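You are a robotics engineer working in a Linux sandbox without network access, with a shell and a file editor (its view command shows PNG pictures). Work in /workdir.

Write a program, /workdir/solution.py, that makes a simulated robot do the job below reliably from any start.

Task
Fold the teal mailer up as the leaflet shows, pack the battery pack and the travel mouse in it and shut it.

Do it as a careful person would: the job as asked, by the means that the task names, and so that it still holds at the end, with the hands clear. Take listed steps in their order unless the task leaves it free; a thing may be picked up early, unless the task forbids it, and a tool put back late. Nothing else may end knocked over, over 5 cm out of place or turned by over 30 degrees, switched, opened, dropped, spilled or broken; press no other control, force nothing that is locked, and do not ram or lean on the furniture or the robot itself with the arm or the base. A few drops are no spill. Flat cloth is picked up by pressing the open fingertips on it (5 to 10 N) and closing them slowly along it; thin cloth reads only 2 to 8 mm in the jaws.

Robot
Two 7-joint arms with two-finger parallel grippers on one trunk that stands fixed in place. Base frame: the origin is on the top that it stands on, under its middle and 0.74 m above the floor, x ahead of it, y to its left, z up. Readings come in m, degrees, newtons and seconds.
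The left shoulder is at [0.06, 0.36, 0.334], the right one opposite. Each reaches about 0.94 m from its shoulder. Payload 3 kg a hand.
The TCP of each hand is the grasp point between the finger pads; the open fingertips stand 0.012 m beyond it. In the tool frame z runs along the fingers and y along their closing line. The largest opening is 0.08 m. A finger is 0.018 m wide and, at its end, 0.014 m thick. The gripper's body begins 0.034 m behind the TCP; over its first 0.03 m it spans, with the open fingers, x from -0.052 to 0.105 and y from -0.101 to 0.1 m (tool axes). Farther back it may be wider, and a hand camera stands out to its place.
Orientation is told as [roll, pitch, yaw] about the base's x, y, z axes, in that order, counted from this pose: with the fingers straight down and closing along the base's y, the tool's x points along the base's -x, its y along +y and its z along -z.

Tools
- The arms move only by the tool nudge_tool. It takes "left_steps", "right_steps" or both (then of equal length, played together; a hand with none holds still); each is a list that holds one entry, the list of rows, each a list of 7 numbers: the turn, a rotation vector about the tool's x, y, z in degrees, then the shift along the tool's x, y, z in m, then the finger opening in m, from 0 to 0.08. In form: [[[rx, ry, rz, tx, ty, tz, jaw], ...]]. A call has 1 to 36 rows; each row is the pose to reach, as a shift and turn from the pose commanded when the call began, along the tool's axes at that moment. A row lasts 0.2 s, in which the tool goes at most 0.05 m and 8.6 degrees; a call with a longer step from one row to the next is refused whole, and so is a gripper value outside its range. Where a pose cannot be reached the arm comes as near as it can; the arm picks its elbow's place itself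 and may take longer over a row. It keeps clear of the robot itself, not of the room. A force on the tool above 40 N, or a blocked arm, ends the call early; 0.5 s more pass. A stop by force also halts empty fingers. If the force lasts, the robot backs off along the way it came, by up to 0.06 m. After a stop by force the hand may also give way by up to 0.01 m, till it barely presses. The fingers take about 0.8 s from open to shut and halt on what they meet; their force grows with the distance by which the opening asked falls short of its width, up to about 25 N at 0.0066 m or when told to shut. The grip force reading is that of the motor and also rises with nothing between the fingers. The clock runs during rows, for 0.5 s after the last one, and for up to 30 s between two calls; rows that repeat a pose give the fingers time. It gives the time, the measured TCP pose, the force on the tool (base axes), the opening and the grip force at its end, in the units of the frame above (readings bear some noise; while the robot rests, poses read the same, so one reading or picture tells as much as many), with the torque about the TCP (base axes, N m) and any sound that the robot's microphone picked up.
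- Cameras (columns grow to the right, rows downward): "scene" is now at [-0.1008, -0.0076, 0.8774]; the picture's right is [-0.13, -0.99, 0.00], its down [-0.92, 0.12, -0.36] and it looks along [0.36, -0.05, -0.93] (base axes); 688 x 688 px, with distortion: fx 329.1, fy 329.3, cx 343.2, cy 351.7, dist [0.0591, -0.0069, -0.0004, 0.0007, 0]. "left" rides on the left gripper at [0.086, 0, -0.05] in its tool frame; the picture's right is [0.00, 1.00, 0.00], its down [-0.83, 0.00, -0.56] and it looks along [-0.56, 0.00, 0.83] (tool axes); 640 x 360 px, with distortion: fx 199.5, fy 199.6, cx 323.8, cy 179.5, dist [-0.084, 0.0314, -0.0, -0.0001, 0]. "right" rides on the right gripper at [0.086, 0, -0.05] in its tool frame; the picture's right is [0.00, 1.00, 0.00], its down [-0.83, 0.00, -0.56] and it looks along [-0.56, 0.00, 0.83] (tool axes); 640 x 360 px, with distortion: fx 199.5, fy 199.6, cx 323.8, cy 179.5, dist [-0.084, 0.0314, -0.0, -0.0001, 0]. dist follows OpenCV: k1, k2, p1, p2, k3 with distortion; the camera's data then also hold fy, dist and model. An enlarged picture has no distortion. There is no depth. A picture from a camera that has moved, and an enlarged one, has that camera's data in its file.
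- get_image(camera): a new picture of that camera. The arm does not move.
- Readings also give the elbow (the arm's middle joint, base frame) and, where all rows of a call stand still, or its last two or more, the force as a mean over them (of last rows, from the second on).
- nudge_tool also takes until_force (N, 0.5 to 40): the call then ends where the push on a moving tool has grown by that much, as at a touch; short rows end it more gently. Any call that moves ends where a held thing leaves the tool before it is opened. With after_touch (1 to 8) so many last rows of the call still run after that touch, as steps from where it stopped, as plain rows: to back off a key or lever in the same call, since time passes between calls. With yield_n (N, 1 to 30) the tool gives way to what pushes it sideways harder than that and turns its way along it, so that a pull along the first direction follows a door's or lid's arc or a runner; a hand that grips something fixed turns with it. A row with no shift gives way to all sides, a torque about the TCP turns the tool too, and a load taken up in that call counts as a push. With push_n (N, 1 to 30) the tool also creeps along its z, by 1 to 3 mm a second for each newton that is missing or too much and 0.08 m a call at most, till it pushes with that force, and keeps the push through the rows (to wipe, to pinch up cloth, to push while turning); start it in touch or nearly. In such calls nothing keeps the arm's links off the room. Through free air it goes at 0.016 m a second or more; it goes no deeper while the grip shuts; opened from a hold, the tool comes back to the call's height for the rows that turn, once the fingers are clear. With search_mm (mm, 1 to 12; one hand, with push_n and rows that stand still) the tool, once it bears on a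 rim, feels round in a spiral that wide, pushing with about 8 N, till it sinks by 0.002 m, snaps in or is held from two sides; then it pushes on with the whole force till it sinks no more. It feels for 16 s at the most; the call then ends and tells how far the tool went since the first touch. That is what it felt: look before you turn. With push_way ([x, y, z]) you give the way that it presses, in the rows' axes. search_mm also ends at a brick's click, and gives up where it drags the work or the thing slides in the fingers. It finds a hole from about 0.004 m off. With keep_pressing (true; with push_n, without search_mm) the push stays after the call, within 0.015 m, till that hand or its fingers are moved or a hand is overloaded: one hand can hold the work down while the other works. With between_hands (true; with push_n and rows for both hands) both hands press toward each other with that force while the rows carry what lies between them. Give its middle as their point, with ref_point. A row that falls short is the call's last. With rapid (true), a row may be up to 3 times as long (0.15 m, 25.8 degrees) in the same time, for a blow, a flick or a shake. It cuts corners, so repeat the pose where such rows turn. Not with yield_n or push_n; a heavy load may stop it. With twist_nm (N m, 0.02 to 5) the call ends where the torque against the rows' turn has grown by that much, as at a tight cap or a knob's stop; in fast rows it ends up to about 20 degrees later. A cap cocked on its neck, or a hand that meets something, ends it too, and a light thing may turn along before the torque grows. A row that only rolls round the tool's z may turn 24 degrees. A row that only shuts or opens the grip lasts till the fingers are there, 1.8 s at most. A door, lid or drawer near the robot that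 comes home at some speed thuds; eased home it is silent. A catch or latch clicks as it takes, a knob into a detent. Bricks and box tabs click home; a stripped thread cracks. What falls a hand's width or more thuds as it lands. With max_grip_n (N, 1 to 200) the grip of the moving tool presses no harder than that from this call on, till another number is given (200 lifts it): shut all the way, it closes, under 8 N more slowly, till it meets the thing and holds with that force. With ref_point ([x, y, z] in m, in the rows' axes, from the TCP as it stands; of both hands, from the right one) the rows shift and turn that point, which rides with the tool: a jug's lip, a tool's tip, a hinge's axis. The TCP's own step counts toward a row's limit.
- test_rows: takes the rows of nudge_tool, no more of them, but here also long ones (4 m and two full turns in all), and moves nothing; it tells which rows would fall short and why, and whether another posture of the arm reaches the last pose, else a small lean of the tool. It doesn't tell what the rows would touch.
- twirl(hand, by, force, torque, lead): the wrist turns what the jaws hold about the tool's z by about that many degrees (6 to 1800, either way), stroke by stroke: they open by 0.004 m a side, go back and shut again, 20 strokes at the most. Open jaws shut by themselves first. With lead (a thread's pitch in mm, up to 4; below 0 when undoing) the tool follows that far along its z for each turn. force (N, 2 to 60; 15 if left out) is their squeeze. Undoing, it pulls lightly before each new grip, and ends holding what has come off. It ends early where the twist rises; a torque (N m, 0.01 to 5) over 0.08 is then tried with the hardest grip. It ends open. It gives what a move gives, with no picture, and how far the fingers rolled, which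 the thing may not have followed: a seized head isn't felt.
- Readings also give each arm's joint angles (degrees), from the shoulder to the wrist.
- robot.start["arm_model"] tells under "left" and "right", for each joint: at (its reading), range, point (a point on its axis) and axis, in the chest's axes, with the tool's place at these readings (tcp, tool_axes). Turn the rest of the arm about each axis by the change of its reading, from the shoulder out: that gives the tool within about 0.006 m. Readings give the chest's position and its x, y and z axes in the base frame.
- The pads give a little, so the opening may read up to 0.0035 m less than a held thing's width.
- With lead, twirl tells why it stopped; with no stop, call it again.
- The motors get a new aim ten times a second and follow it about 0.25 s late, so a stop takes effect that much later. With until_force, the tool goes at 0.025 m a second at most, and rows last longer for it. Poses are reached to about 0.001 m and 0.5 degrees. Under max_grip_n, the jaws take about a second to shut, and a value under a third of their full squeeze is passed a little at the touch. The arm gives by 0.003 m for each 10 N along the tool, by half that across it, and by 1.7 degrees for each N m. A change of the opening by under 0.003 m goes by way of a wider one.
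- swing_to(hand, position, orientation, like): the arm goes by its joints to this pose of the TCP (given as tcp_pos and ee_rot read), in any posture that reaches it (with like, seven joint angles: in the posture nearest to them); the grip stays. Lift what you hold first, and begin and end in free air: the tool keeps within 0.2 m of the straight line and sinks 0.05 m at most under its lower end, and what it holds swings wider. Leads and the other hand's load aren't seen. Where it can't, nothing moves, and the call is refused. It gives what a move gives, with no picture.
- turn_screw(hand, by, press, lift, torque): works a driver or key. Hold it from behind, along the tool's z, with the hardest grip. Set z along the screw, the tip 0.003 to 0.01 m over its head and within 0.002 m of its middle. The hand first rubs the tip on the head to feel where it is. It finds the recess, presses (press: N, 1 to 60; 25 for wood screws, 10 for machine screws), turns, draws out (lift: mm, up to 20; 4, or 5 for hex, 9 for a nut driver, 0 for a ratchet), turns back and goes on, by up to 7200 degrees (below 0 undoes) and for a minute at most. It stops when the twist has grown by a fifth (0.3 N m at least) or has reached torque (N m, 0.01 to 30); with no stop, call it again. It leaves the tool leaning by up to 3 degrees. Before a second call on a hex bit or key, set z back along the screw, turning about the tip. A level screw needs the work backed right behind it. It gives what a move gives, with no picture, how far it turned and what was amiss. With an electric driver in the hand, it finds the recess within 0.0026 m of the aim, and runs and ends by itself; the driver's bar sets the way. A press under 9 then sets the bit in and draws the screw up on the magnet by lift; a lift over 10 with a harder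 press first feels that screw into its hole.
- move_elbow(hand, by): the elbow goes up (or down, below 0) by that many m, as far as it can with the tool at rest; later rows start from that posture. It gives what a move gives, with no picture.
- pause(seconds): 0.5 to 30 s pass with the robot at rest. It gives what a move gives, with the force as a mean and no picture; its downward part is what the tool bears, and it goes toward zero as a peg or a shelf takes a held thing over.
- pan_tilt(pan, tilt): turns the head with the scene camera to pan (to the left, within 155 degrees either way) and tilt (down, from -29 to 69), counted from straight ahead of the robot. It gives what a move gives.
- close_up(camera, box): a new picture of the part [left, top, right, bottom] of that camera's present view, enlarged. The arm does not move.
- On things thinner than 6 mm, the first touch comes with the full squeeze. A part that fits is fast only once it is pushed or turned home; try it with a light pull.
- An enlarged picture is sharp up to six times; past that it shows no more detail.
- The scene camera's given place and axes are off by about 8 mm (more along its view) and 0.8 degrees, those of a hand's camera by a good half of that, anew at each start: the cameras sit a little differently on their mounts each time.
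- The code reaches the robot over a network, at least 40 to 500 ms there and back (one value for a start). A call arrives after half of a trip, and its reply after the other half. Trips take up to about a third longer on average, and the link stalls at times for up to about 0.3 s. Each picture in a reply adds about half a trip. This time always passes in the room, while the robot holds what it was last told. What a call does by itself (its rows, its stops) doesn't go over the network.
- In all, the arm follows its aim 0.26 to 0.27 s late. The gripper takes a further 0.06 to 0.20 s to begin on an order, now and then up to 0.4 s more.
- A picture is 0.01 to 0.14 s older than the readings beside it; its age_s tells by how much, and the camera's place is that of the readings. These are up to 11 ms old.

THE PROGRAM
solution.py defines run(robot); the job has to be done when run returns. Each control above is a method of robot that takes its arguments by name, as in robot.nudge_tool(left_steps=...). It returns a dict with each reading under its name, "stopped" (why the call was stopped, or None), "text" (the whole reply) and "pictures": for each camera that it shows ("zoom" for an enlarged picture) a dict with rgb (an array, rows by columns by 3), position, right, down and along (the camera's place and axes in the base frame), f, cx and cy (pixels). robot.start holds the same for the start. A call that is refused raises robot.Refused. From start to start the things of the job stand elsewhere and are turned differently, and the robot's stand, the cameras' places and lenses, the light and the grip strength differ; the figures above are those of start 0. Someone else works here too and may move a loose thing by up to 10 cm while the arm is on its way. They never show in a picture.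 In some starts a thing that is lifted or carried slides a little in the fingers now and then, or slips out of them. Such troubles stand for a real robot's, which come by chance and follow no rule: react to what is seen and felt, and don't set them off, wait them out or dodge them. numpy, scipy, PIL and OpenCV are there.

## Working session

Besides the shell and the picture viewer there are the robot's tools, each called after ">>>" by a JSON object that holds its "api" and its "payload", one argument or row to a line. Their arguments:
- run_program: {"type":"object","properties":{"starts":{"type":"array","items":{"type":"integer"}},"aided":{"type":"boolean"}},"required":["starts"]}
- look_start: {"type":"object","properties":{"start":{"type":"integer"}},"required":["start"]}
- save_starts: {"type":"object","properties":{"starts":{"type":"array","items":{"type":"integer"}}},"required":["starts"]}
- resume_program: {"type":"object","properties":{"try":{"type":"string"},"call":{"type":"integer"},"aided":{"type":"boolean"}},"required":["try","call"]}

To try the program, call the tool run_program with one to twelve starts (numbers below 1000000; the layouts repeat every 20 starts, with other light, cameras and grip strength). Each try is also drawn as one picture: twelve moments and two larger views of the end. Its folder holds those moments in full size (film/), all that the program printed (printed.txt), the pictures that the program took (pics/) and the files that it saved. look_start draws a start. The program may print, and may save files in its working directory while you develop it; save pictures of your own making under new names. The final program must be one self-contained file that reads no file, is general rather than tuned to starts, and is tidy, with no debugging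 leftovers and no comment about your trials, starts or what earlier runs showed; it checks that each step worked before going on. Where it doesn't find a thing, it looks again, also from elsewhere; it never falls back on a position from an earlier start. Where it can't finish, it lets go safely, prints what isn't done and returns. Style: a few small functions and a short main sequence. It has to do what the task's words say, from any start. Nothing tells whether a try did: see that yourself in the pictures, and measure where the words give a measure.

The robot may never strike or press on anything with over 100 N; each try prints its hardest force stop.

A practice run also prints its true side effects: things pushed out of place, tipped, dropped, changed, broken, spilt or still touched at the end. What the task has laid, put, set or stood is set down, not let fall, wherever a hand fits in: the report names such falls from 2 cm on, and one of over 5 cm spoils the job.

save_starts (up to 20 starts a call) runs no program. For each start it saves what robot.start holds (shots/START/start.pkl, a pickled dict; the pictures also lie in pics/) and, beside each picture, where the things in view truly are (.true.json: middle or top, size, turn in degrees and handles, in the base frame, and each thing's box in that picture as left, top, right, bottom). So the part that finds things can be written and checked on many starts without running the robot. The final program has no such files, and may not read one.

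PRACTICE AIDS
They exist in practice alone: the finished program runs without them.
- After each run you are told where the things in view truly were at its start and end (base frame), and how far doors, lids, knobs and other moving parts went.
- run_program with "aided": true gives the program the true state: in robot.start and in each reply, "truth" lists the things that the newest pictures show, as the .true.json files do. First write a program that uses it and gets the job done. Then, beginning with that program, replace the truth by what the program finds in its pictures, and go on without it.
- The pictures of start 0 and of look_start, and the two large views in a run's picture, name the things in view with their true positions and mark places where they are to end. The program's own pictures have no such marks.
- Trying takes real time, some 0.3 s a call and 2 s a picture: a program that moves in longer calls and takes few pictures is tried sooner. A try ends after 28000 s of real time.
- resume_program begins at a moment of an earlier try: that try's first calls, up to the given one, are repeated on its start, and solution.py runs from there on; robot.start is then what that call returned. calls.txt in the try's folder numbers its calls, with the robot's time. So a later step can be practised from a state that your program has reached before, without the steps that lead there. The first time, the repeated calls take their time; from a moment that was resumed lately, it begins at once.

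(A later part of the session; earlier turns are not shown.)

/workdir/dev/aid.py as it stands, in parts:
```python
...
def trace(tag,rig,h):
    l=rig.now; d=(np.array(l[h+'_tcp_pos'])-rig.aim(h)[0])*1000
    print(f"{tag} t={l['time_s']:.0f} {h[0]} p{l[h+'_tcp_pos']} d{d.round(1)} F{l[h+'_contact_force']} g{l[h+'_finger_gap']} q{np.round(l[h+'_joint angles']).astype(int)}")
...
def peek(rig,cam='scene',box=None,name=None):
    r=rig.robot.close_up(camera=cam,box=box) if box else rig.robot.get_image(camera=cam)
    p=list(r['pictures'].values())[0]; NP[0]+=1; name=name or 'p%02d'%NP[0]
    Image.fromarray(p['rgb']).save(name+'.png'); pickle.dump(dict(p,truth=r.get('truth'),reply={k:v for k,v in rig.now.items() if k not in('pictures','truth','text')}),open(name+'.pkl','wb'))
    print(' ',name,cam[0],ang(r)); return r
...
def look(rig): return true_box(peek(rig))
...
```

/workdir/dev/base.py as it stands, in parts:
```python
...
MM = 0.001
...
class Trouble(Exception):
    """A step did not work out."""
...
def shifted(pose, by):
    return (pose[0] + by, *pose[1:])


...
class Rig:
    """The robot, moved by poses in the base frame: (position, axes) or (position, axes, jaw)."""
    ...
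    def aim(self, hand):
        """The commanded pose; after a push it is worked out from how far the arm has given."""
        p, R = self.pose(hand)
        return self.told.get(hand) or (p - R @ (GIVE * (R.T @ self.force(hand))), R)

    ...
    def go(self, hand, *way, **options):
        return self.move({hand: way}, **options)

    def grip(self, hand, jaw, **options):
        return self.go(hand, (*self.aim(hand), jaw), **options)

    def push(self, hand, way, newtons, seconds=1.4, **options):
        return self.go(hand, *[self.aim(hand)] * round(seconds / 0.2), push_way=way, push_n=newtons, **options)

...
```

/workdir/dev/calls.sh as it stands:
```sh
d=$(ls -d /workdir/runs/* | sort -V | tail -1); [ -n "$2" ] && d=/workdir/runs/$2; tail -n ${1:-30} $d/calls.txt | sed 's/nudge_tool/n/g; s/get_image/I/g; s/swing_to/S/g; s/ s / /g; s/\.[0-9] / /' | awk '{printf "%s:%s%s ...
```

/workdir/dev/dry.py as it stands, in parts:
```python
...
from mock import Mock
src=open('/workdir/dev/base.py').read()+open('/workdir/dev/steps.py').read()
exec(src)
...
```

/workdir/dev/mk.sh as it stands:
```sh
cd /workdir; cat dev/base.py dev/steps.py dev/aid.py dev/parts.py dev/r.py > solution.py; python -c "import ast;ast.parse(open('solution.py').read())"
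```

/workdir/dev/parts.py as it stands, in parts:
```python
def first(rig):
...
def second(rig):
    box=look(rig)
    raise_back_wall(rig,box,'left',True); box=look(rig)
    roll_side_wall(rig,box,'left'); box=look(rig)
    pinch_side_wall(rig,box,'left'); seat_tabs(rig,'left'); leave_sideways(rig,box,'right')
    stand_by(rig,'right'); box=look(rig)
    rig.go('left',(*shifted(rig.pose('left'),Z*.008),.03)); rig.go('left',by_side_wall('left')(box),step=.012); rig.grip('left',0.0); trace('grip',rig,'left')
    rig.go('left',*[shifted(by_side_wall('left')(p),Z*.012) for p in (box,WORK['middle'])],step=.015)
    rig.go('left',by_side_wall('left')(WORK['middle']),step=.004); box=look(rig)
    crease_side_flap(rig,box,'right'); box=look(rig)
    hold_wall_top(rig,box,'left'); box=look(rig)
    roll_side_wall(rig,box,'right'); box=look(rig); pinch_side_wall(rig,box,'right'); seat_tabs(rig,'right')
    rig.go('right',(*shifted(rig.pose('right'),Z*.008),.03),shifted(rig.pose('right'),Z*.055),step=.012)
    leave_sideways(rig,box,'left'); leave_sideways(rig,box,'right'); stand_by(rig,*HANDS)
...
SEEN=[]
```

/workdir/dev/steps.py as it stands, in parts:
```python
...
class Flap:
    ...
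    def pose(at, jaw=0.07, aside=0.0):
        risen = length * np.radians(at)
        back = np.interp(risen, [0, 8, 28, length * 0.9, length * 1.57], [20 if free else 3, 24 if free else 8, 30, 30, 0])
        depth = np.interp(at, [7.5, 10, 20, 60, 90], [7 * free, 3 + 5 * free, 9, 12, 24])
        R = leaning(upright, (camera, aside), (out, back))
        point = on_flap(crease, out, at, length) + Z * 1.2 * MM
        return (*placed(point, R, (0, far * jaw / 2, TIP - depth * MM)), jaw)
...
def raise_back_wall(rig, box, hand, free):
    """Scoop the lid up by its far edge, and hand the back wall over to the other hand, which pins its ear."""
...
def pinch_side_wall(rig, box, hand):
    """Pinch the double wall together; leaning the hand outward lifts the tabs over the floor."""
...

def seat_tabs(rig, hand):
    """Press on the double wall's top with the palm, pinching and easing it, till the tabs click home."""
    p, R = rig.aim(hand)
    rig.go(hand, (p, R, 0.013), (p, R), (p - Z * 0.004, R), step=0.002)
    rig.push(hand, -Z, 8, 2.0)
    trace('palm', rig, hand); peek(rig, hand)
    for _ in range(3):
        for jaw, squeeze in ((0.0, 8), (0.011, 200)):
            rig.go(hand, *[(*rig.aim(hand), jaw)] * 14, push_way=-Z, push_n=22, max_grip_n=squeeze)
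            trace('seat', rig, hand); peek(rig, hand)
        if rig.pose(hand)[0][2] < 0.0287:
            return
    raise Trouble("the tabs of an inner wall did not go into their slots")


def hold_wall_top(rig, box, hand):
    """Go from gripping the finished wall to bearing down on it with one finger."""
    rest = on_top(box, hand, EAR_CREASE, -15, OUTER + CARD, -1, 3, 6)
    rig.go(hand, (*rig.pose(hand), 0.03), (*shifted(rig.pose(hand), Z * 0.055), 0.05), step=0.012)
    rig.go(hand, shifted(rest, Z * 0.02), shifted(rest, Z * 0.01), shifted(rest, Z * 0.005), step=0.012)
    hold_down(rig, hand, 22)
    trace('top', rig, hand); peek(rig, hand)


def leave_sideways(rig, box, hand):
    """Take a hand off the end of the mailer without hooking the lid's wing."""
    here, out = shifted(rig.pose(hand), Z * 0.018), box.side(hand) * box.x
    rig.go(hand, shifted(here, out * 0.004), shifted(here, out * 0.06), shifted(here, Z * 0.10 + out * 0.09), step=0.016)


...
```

```bash
cd /workdir; sh dev/calls.sh 26 059_start0; grep -n -A3 "^lifted" runs/059_start0/printed.txt | tail -5 | cut -c1-170; sed -n '/^raised/,/^sq/p' runs/059_start12/printed.txt | cut -c1-170;  sed -n '/^90 /,/^jaw/p' runs/059_start0/printed.txt | cut -c1-170; grep -B12 "^90 " runs/059_start12/printed.txt | head -1; head -12 runs/059_start12/printed.txt | cut -c1-170
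```

```text
130:352n 131:352I 132:353I 133:355n 134:356n 135:356I 136:360n 137:360I 138:362n 139:363I 140:365n 141:368n 142:368I 143:373n 144:373I 145:377n 146:378I 147:382n 148:382I 149:386n 150:387I 151:391n 152:391I 153:395n 154:395I 155:396I 
--
37:lifted t=299 l p[0.5524, -0.0785, 0.0516] d[ 0.4 -0.   0.3] F[2.2, 0.1, 0.7] g0.0701 q[ 38  62   5  60  -1  88 -84]
38-  p17 l BW=5 FW=88 LBE=88 lid=4 RBE=87 RFE=87  @[0.366, 0.073, 0.002] -125.0 tilt0
39-raised t=306 l p[0.3603, 0.0604, 0.2094] d[0. 0. 0.] F[0.6, -0.2, -0.3] g0.0698 q[ 36 -10  10 150   2  40 -82]
40-pressed t=312 l p[0.3834, 0.0353, 0.2086] d[0.6 0.8 2.3] F[1.4, 1.3, 8.5] g0.003 q[  37   -2   -2  142   48   51 -126]
raised t=277 l p[0.361, 0.0593, 0.2082] d[0. 0. 0.] F[0.1, -0.5, 0.4] g0.07 q[ 36  -9  10 150   3  40 -82]
pressed t=282 l p[0.3827, 0.0348, 0.2111] d[0.5 0.6 1.9] F[1.1, 0.8, 7.4] g0.0028 q[  38   -2   -2  143   49   50 -125]
  p18 r BW=92 FW=88 LBE=88 lid=6 RBE=86 RFE=84 TF=-8  @[0.366, 0.073, 0.002] -125.0 tilt0
ear2 t=291 r p[0.3238, -0.0518, 0.0599] d[-2.   0.5  4.3] F[-8.0, 3.8, 13.8] g0.0801 q[ 68  16 -25 149 -90   6 -10]
  p19 r BW=92 FW=88 LBE=88 lid=6 RBE=102 RFE=84 TF=-6  @[0.365, 0.073, 0.002] -123.0 tilt0
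ear3 t=294 r p[0.3252, -0.0516, 0.0598] d[-1.9  0.2  6.1] F[-5.2, 2.5, 20.9] g0.0801 q[ 68  16 -25 149 -90   5 -10]
  p20 r BW=91 FW=88 LBE=86 RBE=104 RFE=84  @[0.365, 0.073, 0.002] -123.0 tilt0
  p21 s BW=92 FW=88 LBE=88 lid=-6 RBE=103 RFE=84  @[0.367, 0.073, 0.002] -124.0 tilt0
90 t=309 l p[0.4174, 0.167, 0.123] d[-1.4  0.8 -0.4] F[0.4, 2.3, 0.4] g0.0001 q[  8   1  21 155   0  24  -6]
  p22 l LBE=89 LFE=89 LIW=6 LLW=-2 LOW=84 LWT=7 RBE=104 RFE=84  @[0.366, 0.072, 0.002] -123.0 tilt0
over t=314 l p[0.3973, 0.1364, 0.0755] d[-0.6  0.7  0.9] F[-0.7, 0.7, 2.3] g0.06 q[ 12  11  19 154 -11  16   7]
  p23 l LBE=90 LFE=90 LIW=47 LLW=-2 LOW=90 LWT=47 RBE=107 RFE=84  @[0.366, 0.071, 0.002] -123.0 tilt0
145 t=317 l p[0.4, 0.1402, 0.0399] d[-1.4 -0.7  0.3] F[-0.7, -2.1, 0.3] g0.0337 q[ 16  18  12 153 -19  11  12]
  p24 l FW=87 LBE=90 LFE=90 LIW=99 LOW=90 LWT=48 RBE=107 RFE=84  @[0.366, 0.071, 0.002] -123.0 tilt0
  p25 s BW=92 FW=87 LFE=90 LIW=99 LOW=90 LWT=48 RBE=107 RFE=84  @[0.366, 0.071, 0.002] -123.0 tilt0
STOP 318.5 stopped in row 4 (left hand): the held thing left the tool; the commanded pose is now the measured one
jaw t=320 l p[0.4021, 0.1442, 0.0411] d[0.5 0.3 0.1] F[-1.7, -1.3, 0.1] g0.024 q[ 16  18  12 153 -19  10  13]
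  p26 l FW=87 LFE=90 LIW=111 LOW=90 LWT=48 RBE=108 RFE=84  @[0.365, 0.071, 0.002] -123.0 tilt0
jaw t=323 l p[0.4042, 0.1485, 0.0412] d[-1.  -0.9 -0.8] F[0.3, -3.6, -2.2] g0.011 q[ -3  20  29 153  -6  11  -3]
  p27 l FW=87 LFE=90 LIW=124 LOW=90 LWT=54 RBE=112 RFE=84  @[0.364, 0.07, 0.002] -123.0 tilt0
sq t=325 l p[0.4052, 0.1485, 0.0412] d[ 0.1 -0.9  0.2] F[-1.0, -2.3, 1.7] g0.0086 q[ 17  17  11 153 -19  10  12]
90 t=343 l p[0.4161, 0.1655, 0.1217] d[ 0.2 -0.8 -1.7] F[0.2, 1.1, -0.5] g0.0 q[  8   1  20 155  -1  23  -4]
  p22 l LBE=89 LFE=89 LIW=6 LLW=-2 LOW=84 LWT=6 RBE=107 RFE=86  @[0.364, 0.072, 0.002] -123.0 tilt0
over t=348 l p[0.3955, 0.1352, 0.0739] d[ 0.3 -0.5 -0.7] F[1.5, 0.3, 2.3] g0.0595 q[ 12  11  18 155 -13  15   9]
  p23 l LBE=90 LFE=90 LIW=27 LOW=90 LWT=67 RBE=108 RFE=86  @[0.364, 0.072, 0.002] -123.0 tilt0
145 t=352 l p[0.3986, 0.1403, 0.0404] d[-0.1 -0.6  0.8] F[2.8, -1.2, 2.8] g0.033 q[ 17  18  12 153 -21  10  14]
  p24 l FW=87 LBE=90 LFE=89 LIW=74 LOW=89 LWT=71 RBE=109 RFE=86  @[0.364, 0.072, 0.002] -123.0 tilt0
  p25 s BW=91 FW=87 LFE=89 LIW=76 LOW=90 LWT=71 RBE=109 RFE=86  @[0.364, 0.072, 0.002] -123.0 tilt0
STOP 355.2 stopped in row 4 (left hand): the held thing left the tool; the commanded pose is now the measured one
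jaw t=356 l p[0.3983, 0.145, 0.0406] d[-0.8 -0.3 -0.4] F[-0.2, -1.0, 0.5] g0.024 q[ 17  17  11 153 -21  10  15]
  p16 s FW=88 LBE=86 LFE=86 LOW=40 RBE=86 RFE=84  @[0.367, 0.072, 0.002] -125.0 tilt0
== first 0.0
  p01 s   @[0.277, -0.026, 0.002] 120.0 tilt0
push t=26 l p[0.3684, 0.0586, 0.0139] d[1.5 0.8 0. ] F[10.1, 5.5, 0.1] g0.0 q[ 33  25   7 147 -22   9 -89]
lifted t=32 l p[0.3608, 0.05, 0.049] d[1.1 0.5 0.5] F[6.6, 3.8, 1.0] g0.0 q[  21   24   22  136   -4   41 -107]
folded t=41 l p[0.2726, 0.0399, 0.0381] d[ 3.2 -0.6  5.1] F[7.7, 0.1, 15.3] g0.0 q[ -12   31   55  158   15    4 -124]
  p02 l FW=144 LFE=-19 RFE=-19  @[0.277, -0.025, 0.002] 120.0 tilt0
  p03 s FW=88 LFE=-13 RFE=-13  @[0.276, -0.026, 0.002] 120.0 tilt0
grip t=80 r p[0.3373, -0.0196, 0.0419] d[ 0.  -0.1 -0.1] F[-0.3, -0.4, 1.1] g0.0027 q[ 50  20   1 147  -1  13 -69]
down t=90 r p[0.3106, -0.0808, 0.0417] d[ 0.8  0.8 -0.3] F[-1.1, -0.3, 7.9] g0.0027 q[ 83  17 -26 156  40  11  74]
  p04 s FW=88 RFE=-13  @[0.369, -0.071, 0.002] -55.0 tilt0
hold t=110 l p[0.3086, 0.0602, 0.0153] d[-0.6  0.8  7. ] F[-4.2, 5.3, 23.4] g0.0798 q[ 49  21   1 155  -3   4 -92]
peg t=123 r p[0.3741, -0.1375, 0.0289] d[0.1 0.5 0.7] F[0.9, 0.2, -0.3] g0.0001 q[ -23   31   48  146  -44   32 -135]
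```

```bash
cd /workdir; for d in runs/04[5-9]* runs/05[0-5]*; do if grep -q "^ear" $d/printed.txt; then echo "## $d"; sed -n '/^pressed/,/^over/p' $d/printed.txt | sed 's/ q\[.*//; s/ g0\.[0-9]*//; s/FW=[0-9]* //; s/[LR]FE=[0-9]* //g; s/LBE=[0-9]* //' | cut -c1-110; fi; done | head -120
```

```text
## runs/045_start0
pressed t=305 l p[0.379, 0.0488, 0.2103] d[0. 0. 0.] F[0.9, 0.4, 7.3]
  p17 s BW=88 lid=13 RBE=88 TF=-10  @[0.34, 0.054, 0.002] -125.0 tilt0
  p18 r BW=88 lid=13 RBE=88 TF=-10  @[0.34, 0.054, 0.002] -125.0 tilt0
ear t=316 r p[0.2929, -0.0822, 0.0625] d[0. 0. 0.] F[-5.9, -11.8, 0.9]
  p19 r BW=45 lid=14 RBE=87 RLW=14 ROW=12 TF=13  @[0.298, 0.196, 0.02] -142.0 tilt12
ear2 t=323 r p[0.2914, -0.0765, 0.0198] d[0. 0. 0.] F[2.8, -6.3, 20.2]
  p20 r BW=42 lid=13 RBE=87 RLW=14 ROW=23 TF=26  @[0.298, 0.222, 0.043] -141.0 tilt24
  p21 r BW=42 lid=6 RBE=87 RLW=14 ROW=8 TF=10  @[0.287, 0.215, 0.002] -151.0 tilt0
  p22 s BW=42 lid=6 RBE=87 RLW=14 ROW=8 TF=10  @[0.287, 0.215, 0.002] -151.0 tilt0
90 t=338 l p[0.3744, 0.2758, 0.1232] d[-0.6  0.6 -0.2] F[-0.3, 0.6, 0.2]
  p23 l BW=42 lid=6 RBE=87 RLW=14 TF=10  @[0.287, 0.215, 0.002] -151.0 tilt0
over t=343 l p[0.3413, 0.2581, 0.0752] d[-1.4  0.8  0.6] F[-0.6, 0.3, 0.1]
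## runs/046_start0
pressed t=301 l p[0.3562, 0.0171, 0.2102] d[0. 0. 0.] F[1.4, -0.2, 7.5]
  p07 r BW=90 lid=9 RBE=88 TF=-9  @[0.339, 0.054, 0.002] -125.0 tilt0
above t=305 r p[0.2904, -0.0779, 0.0683] d[-2.1  1.9 -6.9] F[-3.8, 3.1, 1.9]
  p08 r BW=89 lid=10 RBE=88 TF=-7  @[0.337, 0.055, 0.002] -124.0 tilt0
ear t=309 r p[0.2904, -0.0774, 0.0646] d[0. 0. 0.] F[-4.3, 3.1, 8.4]
  p09 r BW=89 lid=9 RBE=89 TF=-7  @[0.337, 0.055, 0.002] -124.0 tilt0
ear2 t=312 r p[0.2909, -0.0752, 0.0599] d[0. 0. 0.] F[-7.7, 3.2, 19.2]
  p10 r BW=91 lid=7 RBE=92 TF=-6  @[0.337, 0.054, 0.002] -124.0 tilt0
  p11 r BW=91 lid=5 RBE=92 ROW=2  @[0.337, 0.054, 0.004] -124.0 tilt1
  p12 s BW=92 lid=5 RBE=92 ROW=2  @[0.337, 0.054, 0.004] -124.0 tilt1
STOP 327.3 stopped in row 20 (left hand): the force on the tool passed its limit at 51 N (the readings are fro
90 t=327 l p[0.4028, 0.1682, 0.1294] d[0. 0. 0.] F[1.9, 4.7, 1.0]
  p13 l LIW=10 LOW=60 LWT=10 RBE=94 ROW=7  @[0.336, 0.049, 0.013] -123.0 tilt7
STOP 329.5 stopped in row 3 (left hand): the force on the tool passed its limit at 59 N (the readings are from
over t=330 l p[0.3971, 0.1592, 0.1316] d[0. 0. 0.] F[2.7, 6.8, 2.7]
## runs/053_start0
pressed t=325 l p[0.3516, 0.0363, 0.2089] d[0. 0. 0.] F[1.7, 0.7, 6.9]
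  p20 r BW=89 lid=12 RBE=88 TF=-10  @[0.336, 0.073, 0.003] -125.0 tilt1
ear2 t=335 r p[0.2871, -0.0565, 0.0647] d[0. 0. 0.] F[-7.7, 5.7, 19.8]
  p21 r BW=89 lid=10 RBE=92 TF=-6  @[0.332, 0.073, 0.002] -124.0 tilt0
  p22 s BW=90 lid=-5 RBE=90  @[0.337, 0.072, 0.002] -126.0 tilt0
90 t=354 l p[0.3911, 0.1639, 0.1237] d[-0.2  0.1  0.3] F[0.2, 2.0, 0.1]
  p23 l LBE=-48 LIW=11 LOW=78 LWT=12 RBE=92 ROW=2  @[0.337, 0.072, 0.003] -125.0 tilt1
over t=359 l p[0.3694, 0.1335, 0.0757] d[-0.2 -0.4  1.1] F[-0.2, 1.3, 1.0]
## runs/053_start7
pressed t=309 l p[0.353, 0.0363, 0.2081] d[0. 0. 0.] F[2.2, 0.9, 6.1]
  p20 r BW=88 lid=13 RBE=88 TF=-10  @[0.336, 0.074, 0.002] -124.0 tilt0
ear2 t=318 r p[0.2898, -0.0568, 0.0618] d[0. 0. 0.] F[-7.5, 4.1, 18.7]
  p21 r BW=88 lid=11 RBE=92 TF=-7  @[0.333, 0.074, 0.002] -123.0 tilt0
  p22 s BW=89 lid=-5 RBE=89  @[0.339, 0.073, 0.002] -126.0 tilt0
90 t=335 l p[0.3927, 0.1659, 0.123] d[ 0.1  0.8 -0.4] F[0.6, 0.3, 0.0]
  p23 l LIW=4 LOW=84 LWT=4 RBE=90 ROW=2  @[0.339, 0.073, 0.003] -125.0 tilt1
over t=340 l p[0.3714, 0.1354, 0.0741] d[ 0.3  0.4 -0.5] F[0.6, 0.4, 1.4]
## runs/055_start0
pressed t=338 l p[0.353, 0.0345, 0.2096] d[0. 0. 0.] F[1.7, 1.4, 7.7]
  p17 r BW=90 lid=9 RBE=89 TF=-9  @[0.336, 0.074, 0.002] -125.0 tilt1
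ear2 t=348 r p[0.2872, -0.0578, 0.0605] d[0. 0. 0.] F[-8.6, 1.9, 18.6]
  p18 r BW=91 lid=6 RBE=91 TF=-6  @[0.334, 0.073, 0.002] -124.0 tilt0
  p19 s BW=90 lid=-4 RBE=86 ROW=4  @[0.347, 0.072, 0.007] -131.0 tilt4
90 t=367 l p[0.4101, 0.1581, 0.1246] d[ 1.  -0.6  1.2] F[0.4, 0.2, 0.9]
  p20 l LIW=5 LOW=83 LWT=5 RBE=86 ROW=5  @[0.346, 0.072, 0.008] -130.0 tilt4
over t=372 l p[0.385, 0.1291, 0.0766] d[ 0.1 -1.7  2. ] F[1.1, 0.4, 2.3]
## runs/055_start7
pressed t=324 l p[0.3536, 0.0354, 0.2083] d[0. 0. 0.] F[1.7, 0.5, 6.1]
  p17 r BW=88 lid=14 RBE=89 TF=-10  @[0.337, 0.073, 0.002] -125.0 tilt0
ear2 t=333 r p[0.2893, -0.0562, 0.0616] d[0. 0. 0.] F[-7.5, 4.1, 20.7]
  p18 r BW=88 lid=12 RBE=92 TF=-7  @[0.335, 0.074, 0.002] -124.0 tilt0
  p19 s BW=87 lid=-2 RBE=89  @[0.342, 0.073, 0.002] -127.0 tilt1
90 t=350 l p[0.3989, 0.1632, 0.1235] d[0.6 0.  0.1] F[0.9, 1.4, 0.9]
  p20 l LIW=4 LOW=84 LWT=5 RBE=89 ROW=2  @[0.342, 0.072, 0.004] -127.0 tilt2
over t=355 l p[0.3771, 0.1339, 0.0744] d[ 1.3  0.1 -0.2] F[0.3, -0.1, 1.6]
```

```bash
cd /workdir
python - <<'E'
s=open('/workdir/dev/steps.py').read()
a=s.index('def seat_tabs'); b=s.index('def hold_wall_top')
s=s[:a]+'''def ease_back_wall(rig, box, holder, by):
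    """Let the back wall out a little, so that the side wall's top passes inside it."""
    rig.go(holder, *[shifted(rig.aim(holder), box.y * by * MM * min(1, row / 4)) for row in range(8)],
           push_way=-Z, push_n=11, keep_pressing=True)
    trace('eased', rig, holder); peek(rig, holder)


def seat_tabs(rig, box, hand, holder=None):
    """Press on the double wall's top with the palm and slacken the pinch, till the tabs click home."""
    p, R = rig.aim(hand)
    rig.go(hand, (p, R, 0.013), (p, R), (p - Z * 0.004, R), step=0.002)
    for slack in (0.0075, 0.0085, 0.0075, 0.009):
        rig.push(hand, -Z, 3, 2.4)
        rig.grip(hand, 0.0)
        trace('palm', rig, hand); peek(rig, hand)
        for jaw in (slack, 0.0125):
            rig.go(hand, *[(*rig.aim(hand), jaw)] * 12, push_way=-Z, push_n=25)
            trace('seat', rig, hand); peek(rig, hand)
        if rig.pose(hand)[0][2] < 0.0287:
            return
        if holder:
            rig.push(hand, -Z, 2, 1.0)
            ease_back_wall(rig, box, holder, 2)
    raise Trouble("the tabs of an inner wall did not go into their slots")


'''+s[b:]
open('/workdir/dev/steps.py','w').write(s)
s=open('/workdir/dev/parts.py').read()
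s=s.replace("""    pinch_side_wall(rig,box,'left'); seat_tabs(rig,'left'); leave_sideways(rig,box,'right')
""","""    pinch_side_wall(rig,box,'left')
def second_b(rig):
    box=look(rig); seat_tabs(rig,box,'left','right'); leave_sideways(rig,box,'right')
""").replace("seat_tabs(rig,'right')","seat_tabs(rig,box,'right')")
s=s.replace("raise_back_wall(rig,box,'left',True); box=look(rig)","raise_back_wall(rig,box,'left',True); ease_back_wall(rig,box,'right',3); box=look(rig)")
open('/workdir/dev/parts.py','w').write(s)
E
cat > dev/r.py <<'E'
def run(robot):
    rig=Rig(robot); SEEN.extend(robot.start.get('truth',[])); rig.jaw['left']=0.0
    SEEN.extend([dict(name='battery pack',centre=[.272,.32,0],yaw=-108),dict(name='travel mouse',centre=[.305,-.38,0],yaw=96)])
    try:
        for f in (second_b,third,fourth,fifth): print('==',f.__name__,rig.now['time_s']); f(rig)
    except (Trouble,robot.Refused) as e: print('ERR',repr(e)); peek(rig)
E
sh dev/mk.sh
```

```text
(no output)
```

>>> {"api": "resume_program", "payload": {
  "try": "059_start0",
  "call": 139,
  "aided": true
}}

```text
start 0: the program ran to its end; ended at 800 s after 191 calls; force stops 2, the hardest at 51 N; side effects: pressed on wallx- with the arm or base; picture: runs/060_start0/film.png
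truly, at the start (base frame, m): teal mailer middle [0.306, -0.037, 0.002], turned 110.0 degrees; battery pack middle [0.272, 0.32, 0.008], turned -108.0 degrees; teal mailer inside top [0.302, -0.038, 0.003], turned 110.0 degrees; travel mouse middle [0.305, -0.38, 0.013], turned 96.0 degrees; teal mailer right front ear middle [0.346, 0.095, 0.002], turned to -0.0 degrees (shut 90.0, open 0.0); teal mailer front wall middle [0.384, -0.009, 0.002], turned to 0.0 degrees (shut 90.0, open 0.0); teal mailer left inner wall middle [0.369, -0.212, 0.002], turned to 0.0 degrees (shut 90.0, open 0.0); teal mailer right wall top middle [0.254, 0.107, 0.002], turned to 0.0 degrees (shut 90.0, open 0.0); teal mailer right inner wall middle [0.243, 0.138, 0.002], turned to 0.0 degrees (shut 90.0, open 0.0); teal mailer right outer wall middle [0.265, 0.076, 0.002], turned to -0.0 degrees (shut 90.0, open 0.0); teal mailer left wall top middle [0.358, -0.181, 0.002], turned to 0.0 degrees (shut 90.0, open 0.0); teal mailer left front ear middle [0.421, -0.114, 0.002], turned to -0.0 degrees (shut 90.0, open 0.0); teal mailer left outer wall middle [0.347, -0.15, 0.002], turned to -0.0 degrees (shut 90.0, open 0.0)
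truly, at the end (base frame, m): teal mailer middle [0.391, -0.001, 0.002], turned -90.0 degrees; battery pack middle [0.388, -0.037, 0.011], turned 2.0 degrees; teal mailer inside top [0.395, -0.001, 0.003], turned -90.0 degrees; travel mouse middle [0.382, 0.024, 0.016], turned 93.0 degrees; teal mailer right wall top middle [0.392, -0.089, 0.061], turned to 86.8 degrees (shut 90.0, open 0.0); teal mailer right lid wing middle [0.396, -0.08, 0.074], turned to 91.9 degrees (shut 90.0, open 0.0); teal mailer left wall top middle [0.39, 0.087, 0.061], turned to 87.5 degrees (shut 90.0, open 0.0); teal mailer left lid wing middle [0.395, 0.077, 0.074], turned to 94.6 degrees (shut 90.0, open 0.0); teal mailer right outer wall middle [0.392, -0.092, 0.031], turned to 89.5 degrees (shut 90.0, open 0.0); teal mailer right back ear middle [0.425, -0.089, 0.032], turned to 89.4 degrees (shut 90.0, open 0.0); teal mailer left outer wall middle [0.39, 0.09, 0.031], turned to 89.5 degrees (shut 90.0, open 0.0); teal mailer right inner wall middle [0.392, -0.085, 0.032], turned to 92.5 degrees (shut 90.0, open 0.0); teal mailer left inner wall middle [0.39, 0.083, 0.032], turned to 91.8 degrees (shut 90.0, open 0.0); teal mailer left front ear middle [0.358, 0.086, 0.031], turned to 89.4 degrees (shut 90.0, open 0.0); red trackball ball middle [0.153, -0.482, 0.024], turned 154.0 degrees; small white dish middle [0.153, -0.482, 0.01], turned 154.0 degrees
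truly, parts that move: teal mailer right front ear turns from 90 (shut) to 0 (open) degrees: -0 at the start, -27.3 to 162.2 on the way, 89.4 at the end; teal mailer front wall turns from 90 (shut) to 0 (open) degrees: 0 at the start, 0 to 146.1 on the way, 85.6 at the end; teal mailer left inner wall turns from 90 (shut) to 0 (open) degrees: 0 at the start, 0 to 113.9 on the way, 91.8 at the end; teal mailer right wall top turns from 90 (shut) to 0 (open) degrees: 0 at the start, -0.4 to 91 on the way, 86.8 at the end; teal mailer right inner wall turns from 90 (shut) to 0 (open) degrees: 0 at the start, 0 to 110.8 on the way, 92.5 at the end; teal mailer right outer wall turns from 90 (shut) to 0 (open) degrees: -0 at the start, -0 to 90.5 on the way, 89.5 at the end; teal mailer left wall top turns from 90 (shut) to 0 (open) degrees: 0 at the start, -0.3 to 92.1 on the way, 87.5 at the end; teal mailer left front ear turns from 90 (shut) to 0 (open) degrees: -0 at the start, -27.3 to 163.2 on the way, 89.4 at the end
.8 None the left forearm leant on something, up to 22 N | hardest press of base, trunk or arm so far: 402 N
  p50 l BW=85 FW=86 LIW=92 LLW=95 LOW=90 LWT=88 RBE=89 RIW=92 RLW=92 RWT=87 TF=39  @[0.369, 0.001, 0.002] -90.0 tilt0
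TXT 739.2 None the left forearm leant on something, up to 18 N | hardest press of base, trunk or arm so far: 402 N
48 t=739 r p[0.3496, 0.0156, 0.1225] d[-0.5 -0.4 -0.4] F[-1.2, -0.5, 2.7] g0.0754 q[ 18  16  31 134   8  44 -48]
  p51 l BW=85 FW=86 LIW=92 LLW=95 LOW=90 LWT=88 lid=53 RFE=89 RIW=92 RLW=92 RWT=87 TF=60  @[0.355, 0.001, 0.002] -90.0 tilt0
TXT 744.8 None the left forearm leant on something, up to 17 N | hardest press of base, trunk or arm so far: 402 N
113 t=745 r p[0.3538, 0.0154, 0.107] d[-0.1 -0.6 -0.6] F[-0.7, -0.3, 1.6] g0.0501 q[ 31  13  20 143 -21  23 -21]
  p52 l BW=85 FW=86 LFE=89 LIW=92 LLW=95 LOW=90 LWT=88 lid=69 RIW=92 RLW=92 RWT=87 TF=53  @[0.392, -0.001, 0.002] -91.0 tilt0
TXT 748.3 None the left forearm leant on something, up to 16 N | hardest press of base, trunk or arm so far: 402 N
67 t=748 r p[0.3438, 0.0157, 0.0885] d[-0.2 -0.3 -0.1] F[-1.2, 0.0, 2.0] g0.0494 q[ 45  15   5 144 -56  18  13]
  p53 l BW=85 FW=86 LFE=89 LIW=92 LLW=95 LOW=90 LWT=88 lid=80 RIW=92 RLW=92 RWT=87 TF=48  @[0.395, -0.001, 0.002] -91.0 tilt0
TXT 752.0 None the left forearm leant on something, up to 16 N | hardest press of base, trunk or arm so far: 402 N
78 t=752 r p[0.331, 0.0156, 0.0834] d[ 0.2 -0.4 -0.2] F[0.3, -0.9, 1.4] g0.0717 q[ 32  16  19 145 -26  20 -16]
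  p54 l BW=85 FW=86 LFE=89 LIW=92 LLW=95 LOW=90 LWT=88 lid=86 RIW=92 RLW=92 RWT=87 TF=39  @[0.392, -0.001, 0.002] -90.0 tilt0
TXT 755.4 None the left forearm leant on something, up to 15 N | hardest press of base, trunk or arm so far: 402 N
TXT 757.2 None hardest press of base, trunk or arm so far: 402 N
TXT 760.1 None hardest press of base, trunk or arm so far: 402 N
90 t=760 r p[0.3326, 0.0164, 0.0765] d[-0.3 -0.9  5.4] F[-2.9, -5.9, 18.2] g0.0712 q[ 25  18  26 142 -14  24 -27]
  p55 l BW=84 FW=86 LFE=89 LIW=92 LLW=95 LOW=90 LWT=88 lid=95 RIW=92 RLW=92 RWT=87 TF=-4  @[0.392, -0.001, 0.002] -90.0 tilt0
TXT 789.2 None hardest press of base, trunk or arm so far: 402 N
  p56 l BW=84 FW=86 LFE=89 LIW=92 LLW=95 LOW=90 LWT=88 lid=77 RIW=92 RLW=92 RWT=87 TF=11  @[0.391, -0.001, 0.002] -90.0 tilt0
TXT 791.3 None hardest press of base, trunk or arm so far: 402 N
  p57 s LFE=89 LIW=92 LLW=95 LOW=90 LWT=88 RBE=89 RIW=92 RLW=92 ROW=90 RWT=87 TF=11  @[0.391, -0.001, 0.002] -90.0 tilt0
```

```bash
cd /workdir; cat > dev/show.sh <<'E'
sed 's/ q\[/ q[/; s/ 0\.002\] / /; s/  */ /g; s/, /,/g; s/tilt0//; s/the commanded pose is now.*//' runs/$1/printed.txt | grep -v "^{" | cut -c1-${2:-150}
E
sh dev/show.sh 060_start0 | sed -n '1,112p' | sed 's/[LR][FB]E=[89][0-9] //g'
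```

```text
== second_b 357.4
 p01 s BW=91 FW=86 LIW=111 LOW=90 LWT=69 RBE=110 @[0.363,0.071,-122.0 
palm t=365 l p[0.401,0.1507,0.0306] d[0.1 0.4 0.8] F[0.8,2.4,2.7] g0.0092 q[ 18 19 9 152 -24 10 18]
 p02 l BW=92 FW=86 LIW=114 LOW=90 LWT=66 RBE=110 @[0.363,0.071,-122.0 
seat t=369 l p[0.4015,0.1505,0.0297] d[-1. 0.7 8. ] F[-6.2,5.3,26.7] g0.0093 q[ 19 19 7 153 -25 8 19]
 p03 l BW=91 FW=86 LIW=110 LOW=90 LWT=70 RBE=110 @[0.363,0.071,-122.0 
seat t=373 l p[0.4018,0.1505,0.0298] d[-0.2 0.6 6. ] F[-1.1,4.1,20.0] g0.0126 q[ 19 19 7 153 -25 8 19]
 p04 l BW=92 FW=86 LIW=109 LOW=90 LWT=70 RBE=110 @[0.363,0.071,-122.0 
eased t=378 r p[0.3245,-0.0545,0.06] d[-1.2 0.3 3.4] F[-3.7,2.1,11.6] g0.0801 q[ 64 16 -20 150 -88 6 -12]
 p05 r FW=86 LIW=110 LOW=90 LWT=69 RBE=108 @[0.364,0.071,-122.0 
palm t=383 l p[0.4016,0.1506,0.0303] d[ 0.1 -0.1 1.1] F[0.8,-0.3,3.6] g0.0091 q[ 18 19 8 153 -24 9 18]
 p06 l FW=86 LIW=112 LOW=90 LWT=68 RBE=108 @[0.364,0.071,-122.0 
seat t=387 l p[0.4022,0.1503,0.0296] d[-0.7 0.5 7.8] F[-4.0,3.8,26.0] g0.0094 q[ 19 20 8 153 -25 8 18]
 p07 l BW=91 FW=86 LIW=109 LOW=90 LWT=71 RBE=108 @[0.364,0.071,-122.0 
seat t=391 l p[0.4025,0.1504,0.0295] d[-0.7 0.5 7.6] F[-4.5,3.7,25.3] g0.0124 q[ 19 20 7 153 -25 8 19]
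 p08 l BW=91 FW=86 LIW=107 LOW=90 LWT=72 RBE=108 @[0.364,0.071,-122.0 
eased t=396 r p[0.3268,-0.056,0.0603] d[-0.6 0.1 3.2] F[-0.5,1.3,11.1] g0.0801 q[ 63 15 -21 150 -88 7 -12]
 p09 r BW=90 FW=86 LIW=109 LOW=90 LWT=69 RBE=108 @[0.364,0.071,-122.0 
palm t=401 l p[0.4014,0.1506,0.0303] d[0.1 0.1 1.1] F[0.6,0.8,3.6] g0.0089 q[ 19 19 8 153 -24 9 18]
 p10 l BW=90 FW=86 LIW=111 LOW=90 LWT=69 RBE=108 @[0.364,0.07,-122.0 
TXT 405.4 click,click heard: click,click
seat t=405 l p[0.4019,0.1504,0.0278] d[-1. 0.6 7.1] F[-6.2,4.6,23.8] g0.0098 q[ 21 20 6 152 -26 8 20]
 p11 l BW=90 FW=86 LIW=92 LOW=90 LWT=88 RBE=108 @[0.365,0.07,-122.0 
seat t=409 l p[0.4022,0.1503,0.0274] d[-0.8 0.1 7.6] F[-4.8,1.4,25.3] g0.0126 q[ 20 20 6 152 -26 8 19]
 p12 l BW=90 FW=86 LIW=89 LOW=90 LWT=92 RBE=108 @[0.365,0.07,-122.0 
 p13 s BW=84 FW=86 LIW=88 LOW=90 LWT=92 lid=-7 @[0.365,0.07,-122.0 
grip t=421 l p[0.4029,0.1499,0.0434] d[0. 0.4 1.4] F[-0.4,-0.5,0.0] g0.0097 q[ 14 17 13 153 -20 11 14]
 p14 s BW=84 FW=86 LIW=90 LOW=90 LWT=91 lid=-7 @[0.371,-0.001,-90.0 
 p15 r BW=84 FW=86 LIW=90 LOW=90 LWT=91 lid=-6 @[0.37,-0.001,0.041] -90.0 
 p16 r BW=84 FW=86 LIW=90 LOW=90 LWT=91 lid=-6 RIW=4 ROW=8 RWT=4 @[0.37,-0.001,-90.0 
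up t=447 r p[0.3645,-0.1049,0.1179] d[-0.5 0.9 0.1] F[-0.3,-0.6,-0.4] g0.0002 q[ 90 2 -52 157 93 29 40]
 p17 r FW=86 LIW=90 LOW=90 LWT=91 RIW=6 ROW=85 RWT=7 @[0.371,-0.001,-90.0 
 p18 r BW=84 FW=86 LIW=90 LOW=90 LWT=91 lid=-6 @[0.371,-0.001,-90.0 
 p19 s BW=84 FW=86 LIW=90 LOW=90 LWT=91 lid=-6 @[0.371,-0.001,-90.0 
top t=461 l p[0.3635,0.1333,0.0668] d[-1.1 1.2 6.3] F[-6.4,5.0,20.6] g0.0796 q[ 14 10 23 162 13 1 24]
 p20 l BW=84 FW=86 LIW=90 LOW=90 LWT=89 lid=-6 @[0.372,-0.002,-90.0 
 p21 s BW=84 FW=86 LIW=90 LOW=90 LWT=89 lid=-6 @[0.372,-0.002,-90.0 
90 t=472 r p[0.3623,-0.1084,0.1232] d[ 0.3 -0.2 -0.2] F[1.0,-1.2,0.6] g0.0002 q[ 49 -1 -9 158 0 23 40]
 p22 r LIW=90 LOW=90 LWT=89 RIW=4 ROW=86 RWT=4 @[0.372,-0.002,-90.0 
over t=477 r p[0.3625,-0.0715,0.0748] d[ 0.5 -0.3 0.2] F[1.4,-0.5,0.7] g0.0599 q[ 49 12 -5 152 4 16 41]
 p23 r FW=86 LIW=90 LOW=90 LWT=89 RIW=9 ROW=90 RWT=81 @[0.372,-0.002,-90.0 
STOP 481.2 stopped in row 11 (right hand): the held thing left the tool; 
145 t=482 r p[0.3627,-0.0778,0.0413] d[ 0.7 -0.4 1.7] F[2.3,-1.9,2.7] g0.0332 q[ 50 18 -5 152 8 10 37]
 p24 r FW=86 LIW=90 LOW=90 LWT=89 RIW=52 ROW=90 RWT=91 @[0.372,-0.002,-90.0 
 p25 s FW=86 LIW=90 LOW=90 LWT=89 RIW=52 ROW=90 RWT=91 @[0.372,-0.002,-90.0 
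jaw t=485 r p[0.3617,-0.0824,0.0413] d[-0.3 0.1 0.3] F[1.4,-1.3,-0.6] g0.0246 q[ 49 17 -5 152 9 10 36]
 p26 r FW=86 LIW=90 LOW=90 LWT=89 RIW=64 ROW=90 RWT=91 @[0.372,-0.002,-91.0 
jaw t=489 r p[0.3617,-0.0898,0.0425] d[-0.3 -0.7 0.5] F[-2.6,-2.2,-0.5] g0.0139 q[ 21 18 22 156 25 1 17]
 p27 r FW=86 LIW=90 LOW=90 LWT=89 RIW=96 ROW=89 RWT=75 @[0.372,-0.003,-91.0 
sq t=492 r p[0.3621,-0.0898,0.0426] d[ 0.1 -0.8 1.6] F[-2.9,-5.3,7.4] g0.009 q[ 50 17 -6 153 10 10 35]
 p28 r FW=86 LIW=90 LOW=90 LWT=89 RIW=111 ROW=90 RWT=69 @[0.372,-0.002,-91.0 
palm t=499 r p[0.3621,-0.0904,0.0376] d[ 0.3 -0.4 0.9] F[2.0,-2.4,3.0] g0.0091 q[ 49 18 -5 153 10 10 34]
 p29 r FW=86 LIW=90 LOW=90 LWT=89 RIW=110 ROW=90 RWT=70 @[0.372,-0.003,-91.0 
TXT 504.1 click,click heard: click,click
seat t=504 r p[0.3626,-0.0898,0.0276] d[-0.6 -1.1 7.5] F[-3.5,-7.3,25.1] g0.0098 q[ 50 20 -5 152 10 8 35]
 p30 r FW=86 LIW=90 LOW=90 LWT=89 RIW=91 ROW=90 RWT=89 @[0.372,-0.003,-91.0 
seat t=508 r p[0.3627,-0.0893,0.0276] d[-0.4 -1. 6.8] F[-2.8,-6.8,22.8] g0.0125 q[ 48 20 -4 153 11 7 34]
 p31 r FW=86 LIW=90 LOW=90 LWT=89 RIW=91 ROW=90 RWT=89 @[0.372,-0.003,-91.0 
== third 527.1
 p32 s LIW=90 LOW=90 LWT=89 RIW=91 ROW=90 RWT=88 @[0.372,-0.002,-90.0 
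item t=536 l p[0.2784,0.3178,0.0185] d[ 0.3 -0.2 -0.1] F[0.2,0.5,1.0] g0.0534 q[ 13 14 -1 164 -5 34 -1]
 p33 s BW=84 FW=86 LIW=90 LOW=90 LWT=89 lid=-6 RWT=88 @[0.372,-0.002,-90.0 
item t=551 l p[0.3802,0.2397,0.0181] d[ 0.2 -0.3 -0.7] F[0.0,-0.8,0.2] g0.0313 q[ 21 18 0 163 -1 0 -87]
in t=561 l p[0.374,-0.036,0.031] d[ 0. -1. 0.2] F[0.3,0.2,-0.7] g0.0313 q[ 70 29 -15 134 22 20 36]
 p34 l BW=84 FW=86 LIW=90 LOW=90 LWT=89 lid=-6 RIW=91 ROW=90 RWT=88 @[0.372,-0.002,-90.0 
 p35 s LIW=90 LOW=90 LWT=89 lid=-6 RIW=91 ROW=90 RWT=88 @[0.372,-0.002,-90.0 
item t=582 r p[0.3116,-0.3808,0.0222] d[ 0.9 -1.4 0.9] F[0.6,-0.4,-0.4] g0.0499 q[ -2 13 -1 162 -8 32 -2]
 p36 s BW=84 FW=86 LWT=89 lid=-6 RIW=91 ROW=90 RWT=88 @[0.372,-0.002,-90.0 
item t=597 r p[0.3806,-0.2406,0.0211] d[ 0.6 -0.6 -0.2] F[0.3,-1.1,-0.4] g0.0501 q[ 20 17 0 163 -4 0 17]
in t=604 r p[0.3743,0.0195,0.0338] d[ 0.3 -0.5 0.5] F[0.5,0.5,-0.5] g0.0501 q[ 40 26 8 137 -12 18 59]
 p37 r BW=84 FW=86 LIW=90 LOW=90 LWT=89 lid=-6 RIW=91 ROW=90 RWT=88 @[0.372,-0.002,-90.0 
== fourth 616.0
 p38 s LIW=90 LOW=90 LWT=89 RIW=91 ROW=90 RWT=88 @[0.372,-0.002,-90.0 
grip t=627 l p[0.3411,0.0844,0.0446] d[ 0.1 -1.1 -0.4] F[0.0,-0.9,-0.9] g0.0095 q[ 57 18 -20 151 -80 4 118]
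STOP 635.6 stopped in row 9 (right hand): the force on the tool passed its limit at 51 N (the readings are from after the stop); 
tuck t=638 r p[0.4358,-0.073,0.2101] d[ 0.7 -1.9 -0.5] F[0.2,-0.6,0.9] g0.0024 q[ 99 -12 -69 149 82 31 46]
 p39 r BW=84 FW=86 LIW=91 LOW=90 LWT=89 lid=4 RIW=91 RWT=88 TF=2 @[0.372,0.0,-89.0 
STOP 639.5 stopped in row 3 (right hand): the force on the tool passed its limit at 47 N (the readings are from after the stop); 
twisted t=640 r p[0.4324,-0.0688,0.2054] d[0. 0. 0.] F[-0.2,-0.3,0.1] g0.0024 q[100 -10 -69 149 85 31 42]
 p40 r BW=84 FW=86 LIW=91 LOW=90 LWT=89 lid=4 RIW=91 RWT=88 TF=5 @[0.372,0.0,0.003] -90.0 
 p41 r BW=84 FW=86 LIW=92 LOW=90 LWT=89 RIW=91 TF=39 @[0.372,0.001,-89.0 
wing90 t=660 r p[0.4137,-0.0998,0.1257] d[-0.6 -1.2 -0.1] F[1.4,-2.0,-0.3] g0.0392 q[-28 15 47 150 94 47 20]
 p42 r FW=86 LIW=92 LOW=90 LWT=89 lid=8 RIW=91 RLW=84 ROW=90 RWT=88 @[0.37,0.001,-91.0 tilt1
STOP 665.7 stopped in row 21 (right hand): the held thing left the tool; 
wing170 t=667 r p[0.4238,-0.0714,0.127] d[ 0.1 -0.6 1.2] F[1.6,-2.7,0.8] g0.0079 q[-24 18 48 147 96 44 21]
 p43 r FW=86 LIW=92 LOW=90 LWT=89 lid=6 RIW=91 RLW=166 ROW=90 RWT=88 TF=39 @[0.369,0.003,-90.0 
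 p44 r BW=85 FW=86 LIW=92 LOW=90 LWT=89 lid=2 RLW=93 ROW=90 RWT=88 @[0.37,0.002,-90.0 
 p45 s LIW=92 LOW=90 LWT=88 lid=2 RIW=91 RLW=93 ROW=90 RWT=88 TF=39 @[0.37,0.002,-90.0 
grip t=688 r p[0.3394,-0.0857,0.0444] d[ 0.4 -0.2 -0.6] F[-1.1,-1.9,3.8] g0.0093 q[ 60 18 -23 151 -80 2 118]
wing90 t=699 l p[0.413,0.0994,0.1257] d[ 0.7 0.8 -0.1] F[1.0,1.7,-0.3] g0.0389 q[-26 14 46 150 96 48 20]
 p46 l FW=86 LIW=92 LLW=88 LOW=90 LWT=88 lid=6 RIW=92 RLW=92 ROW=90 RWT=88 @[0.37,0.002,-89.0 
STOP 704.5 stopped in row 21 (left hand): the held thing left the tool; 
wing170 t=706 l p[0.4224,0.0706,0.1265] d[ 0.7 -0.2 0.7] F[0.6,2.0,-0.4] g0.0081 q[-25 18 49 147 97 44 20]
 p47 l FW=86 LIW=92 LLW=167 LWT=88 lid=6 RIW=92 RLW=92 ROW=90 RWT=88 TF=39 @[0.368,0.002,0.003] -89.0 tilt1
 p48 l BW=85 FW=86 LLW=95 LOW=90 LWT=88 RIW=92 RLW=92 ROW=90 RWT=88 @[0.369,0.002,-90.0 
== fifth 717.9
 p49 s LIW=92 LLW=95 LOW=90 LWT=88 RIW=92 RLW=92 ROW=90 RWT=87 TF=39 @[0.369,0.001,-90.0 
SWINGSTOP 721.5 left stopped (left hand): the arm was blocked (forearm on something outside); 
STOP 723.5 stopped in row 2 (left hand): the arm was blocked; 
TXT 723.5 None the left forearm leant on something,up to 37 N | hardest press of base,trunk or arm so far: 402 N
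TXT 725.5 None hardest press of base,trunk or arm so far: 402 N
STOP 727.9 stopped in row 6 (left hand): the arm was blocked (forearm on something outside); 
TXT 727.9 None the left forearm leant on something,up to 53 N | hardest press of base,trunk or arm so far: 402 N
hold t=728 l p[0.3495,0.1801,0.0725] d[-0. 0. 0.1] F[-0.1,0.0,0.5] g0.0 q[-62 39 58 158 70 39 12]
TXT 733.8 None the left forearm leant on something,up to 22 N | hardest press of base,trunk or arm so far: 402 N
 p50 l BW=85 FW=86 LIW=92 LLW=95 LOW=90 LWT=88 RIW=92 RLW=92 RWT=87 TF=39 @[0.369,0.001,-90.0 
TXT 739.2 None the left forearm leant on something,up to 18 N | hardest press of base,trunk or arm so far: 402 N
48 t=739 r p[0.3496,0.0156,0.1225] d[-0.5 -0.4 -0.4] F[-1.2,-0.5,2.7] g0.0754 q[ 18 16 31 134 8 44 -48]
 p51 l BW=85 FW=86 LIW=92 LLW=95 LOW=90 LWT=88 lid=53 RIW=92 RLW=92 RWT=87 TF=60 @[0.355,0.001,-90.0 
TXT 744.8 None the left forearm leant on something,up to 17 N | hardest press of base,trunk or arm so far: 402 N
113 t=745 r p[0.3538,0.0154,0.107] d[-0.1 -0.6 -0.6] F[-0.7,-0.3,1.6] g0.0501 q[ 31 13 20 143 -21 23 -21]
 p52 l BW=85 FW=86 LIW=92 LLW=95 LOW=90 LWT=88 lid=69 RIW=92 RLW=92 RWT=87 TF=53 @[0.392,-0.001,-91.0 
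```

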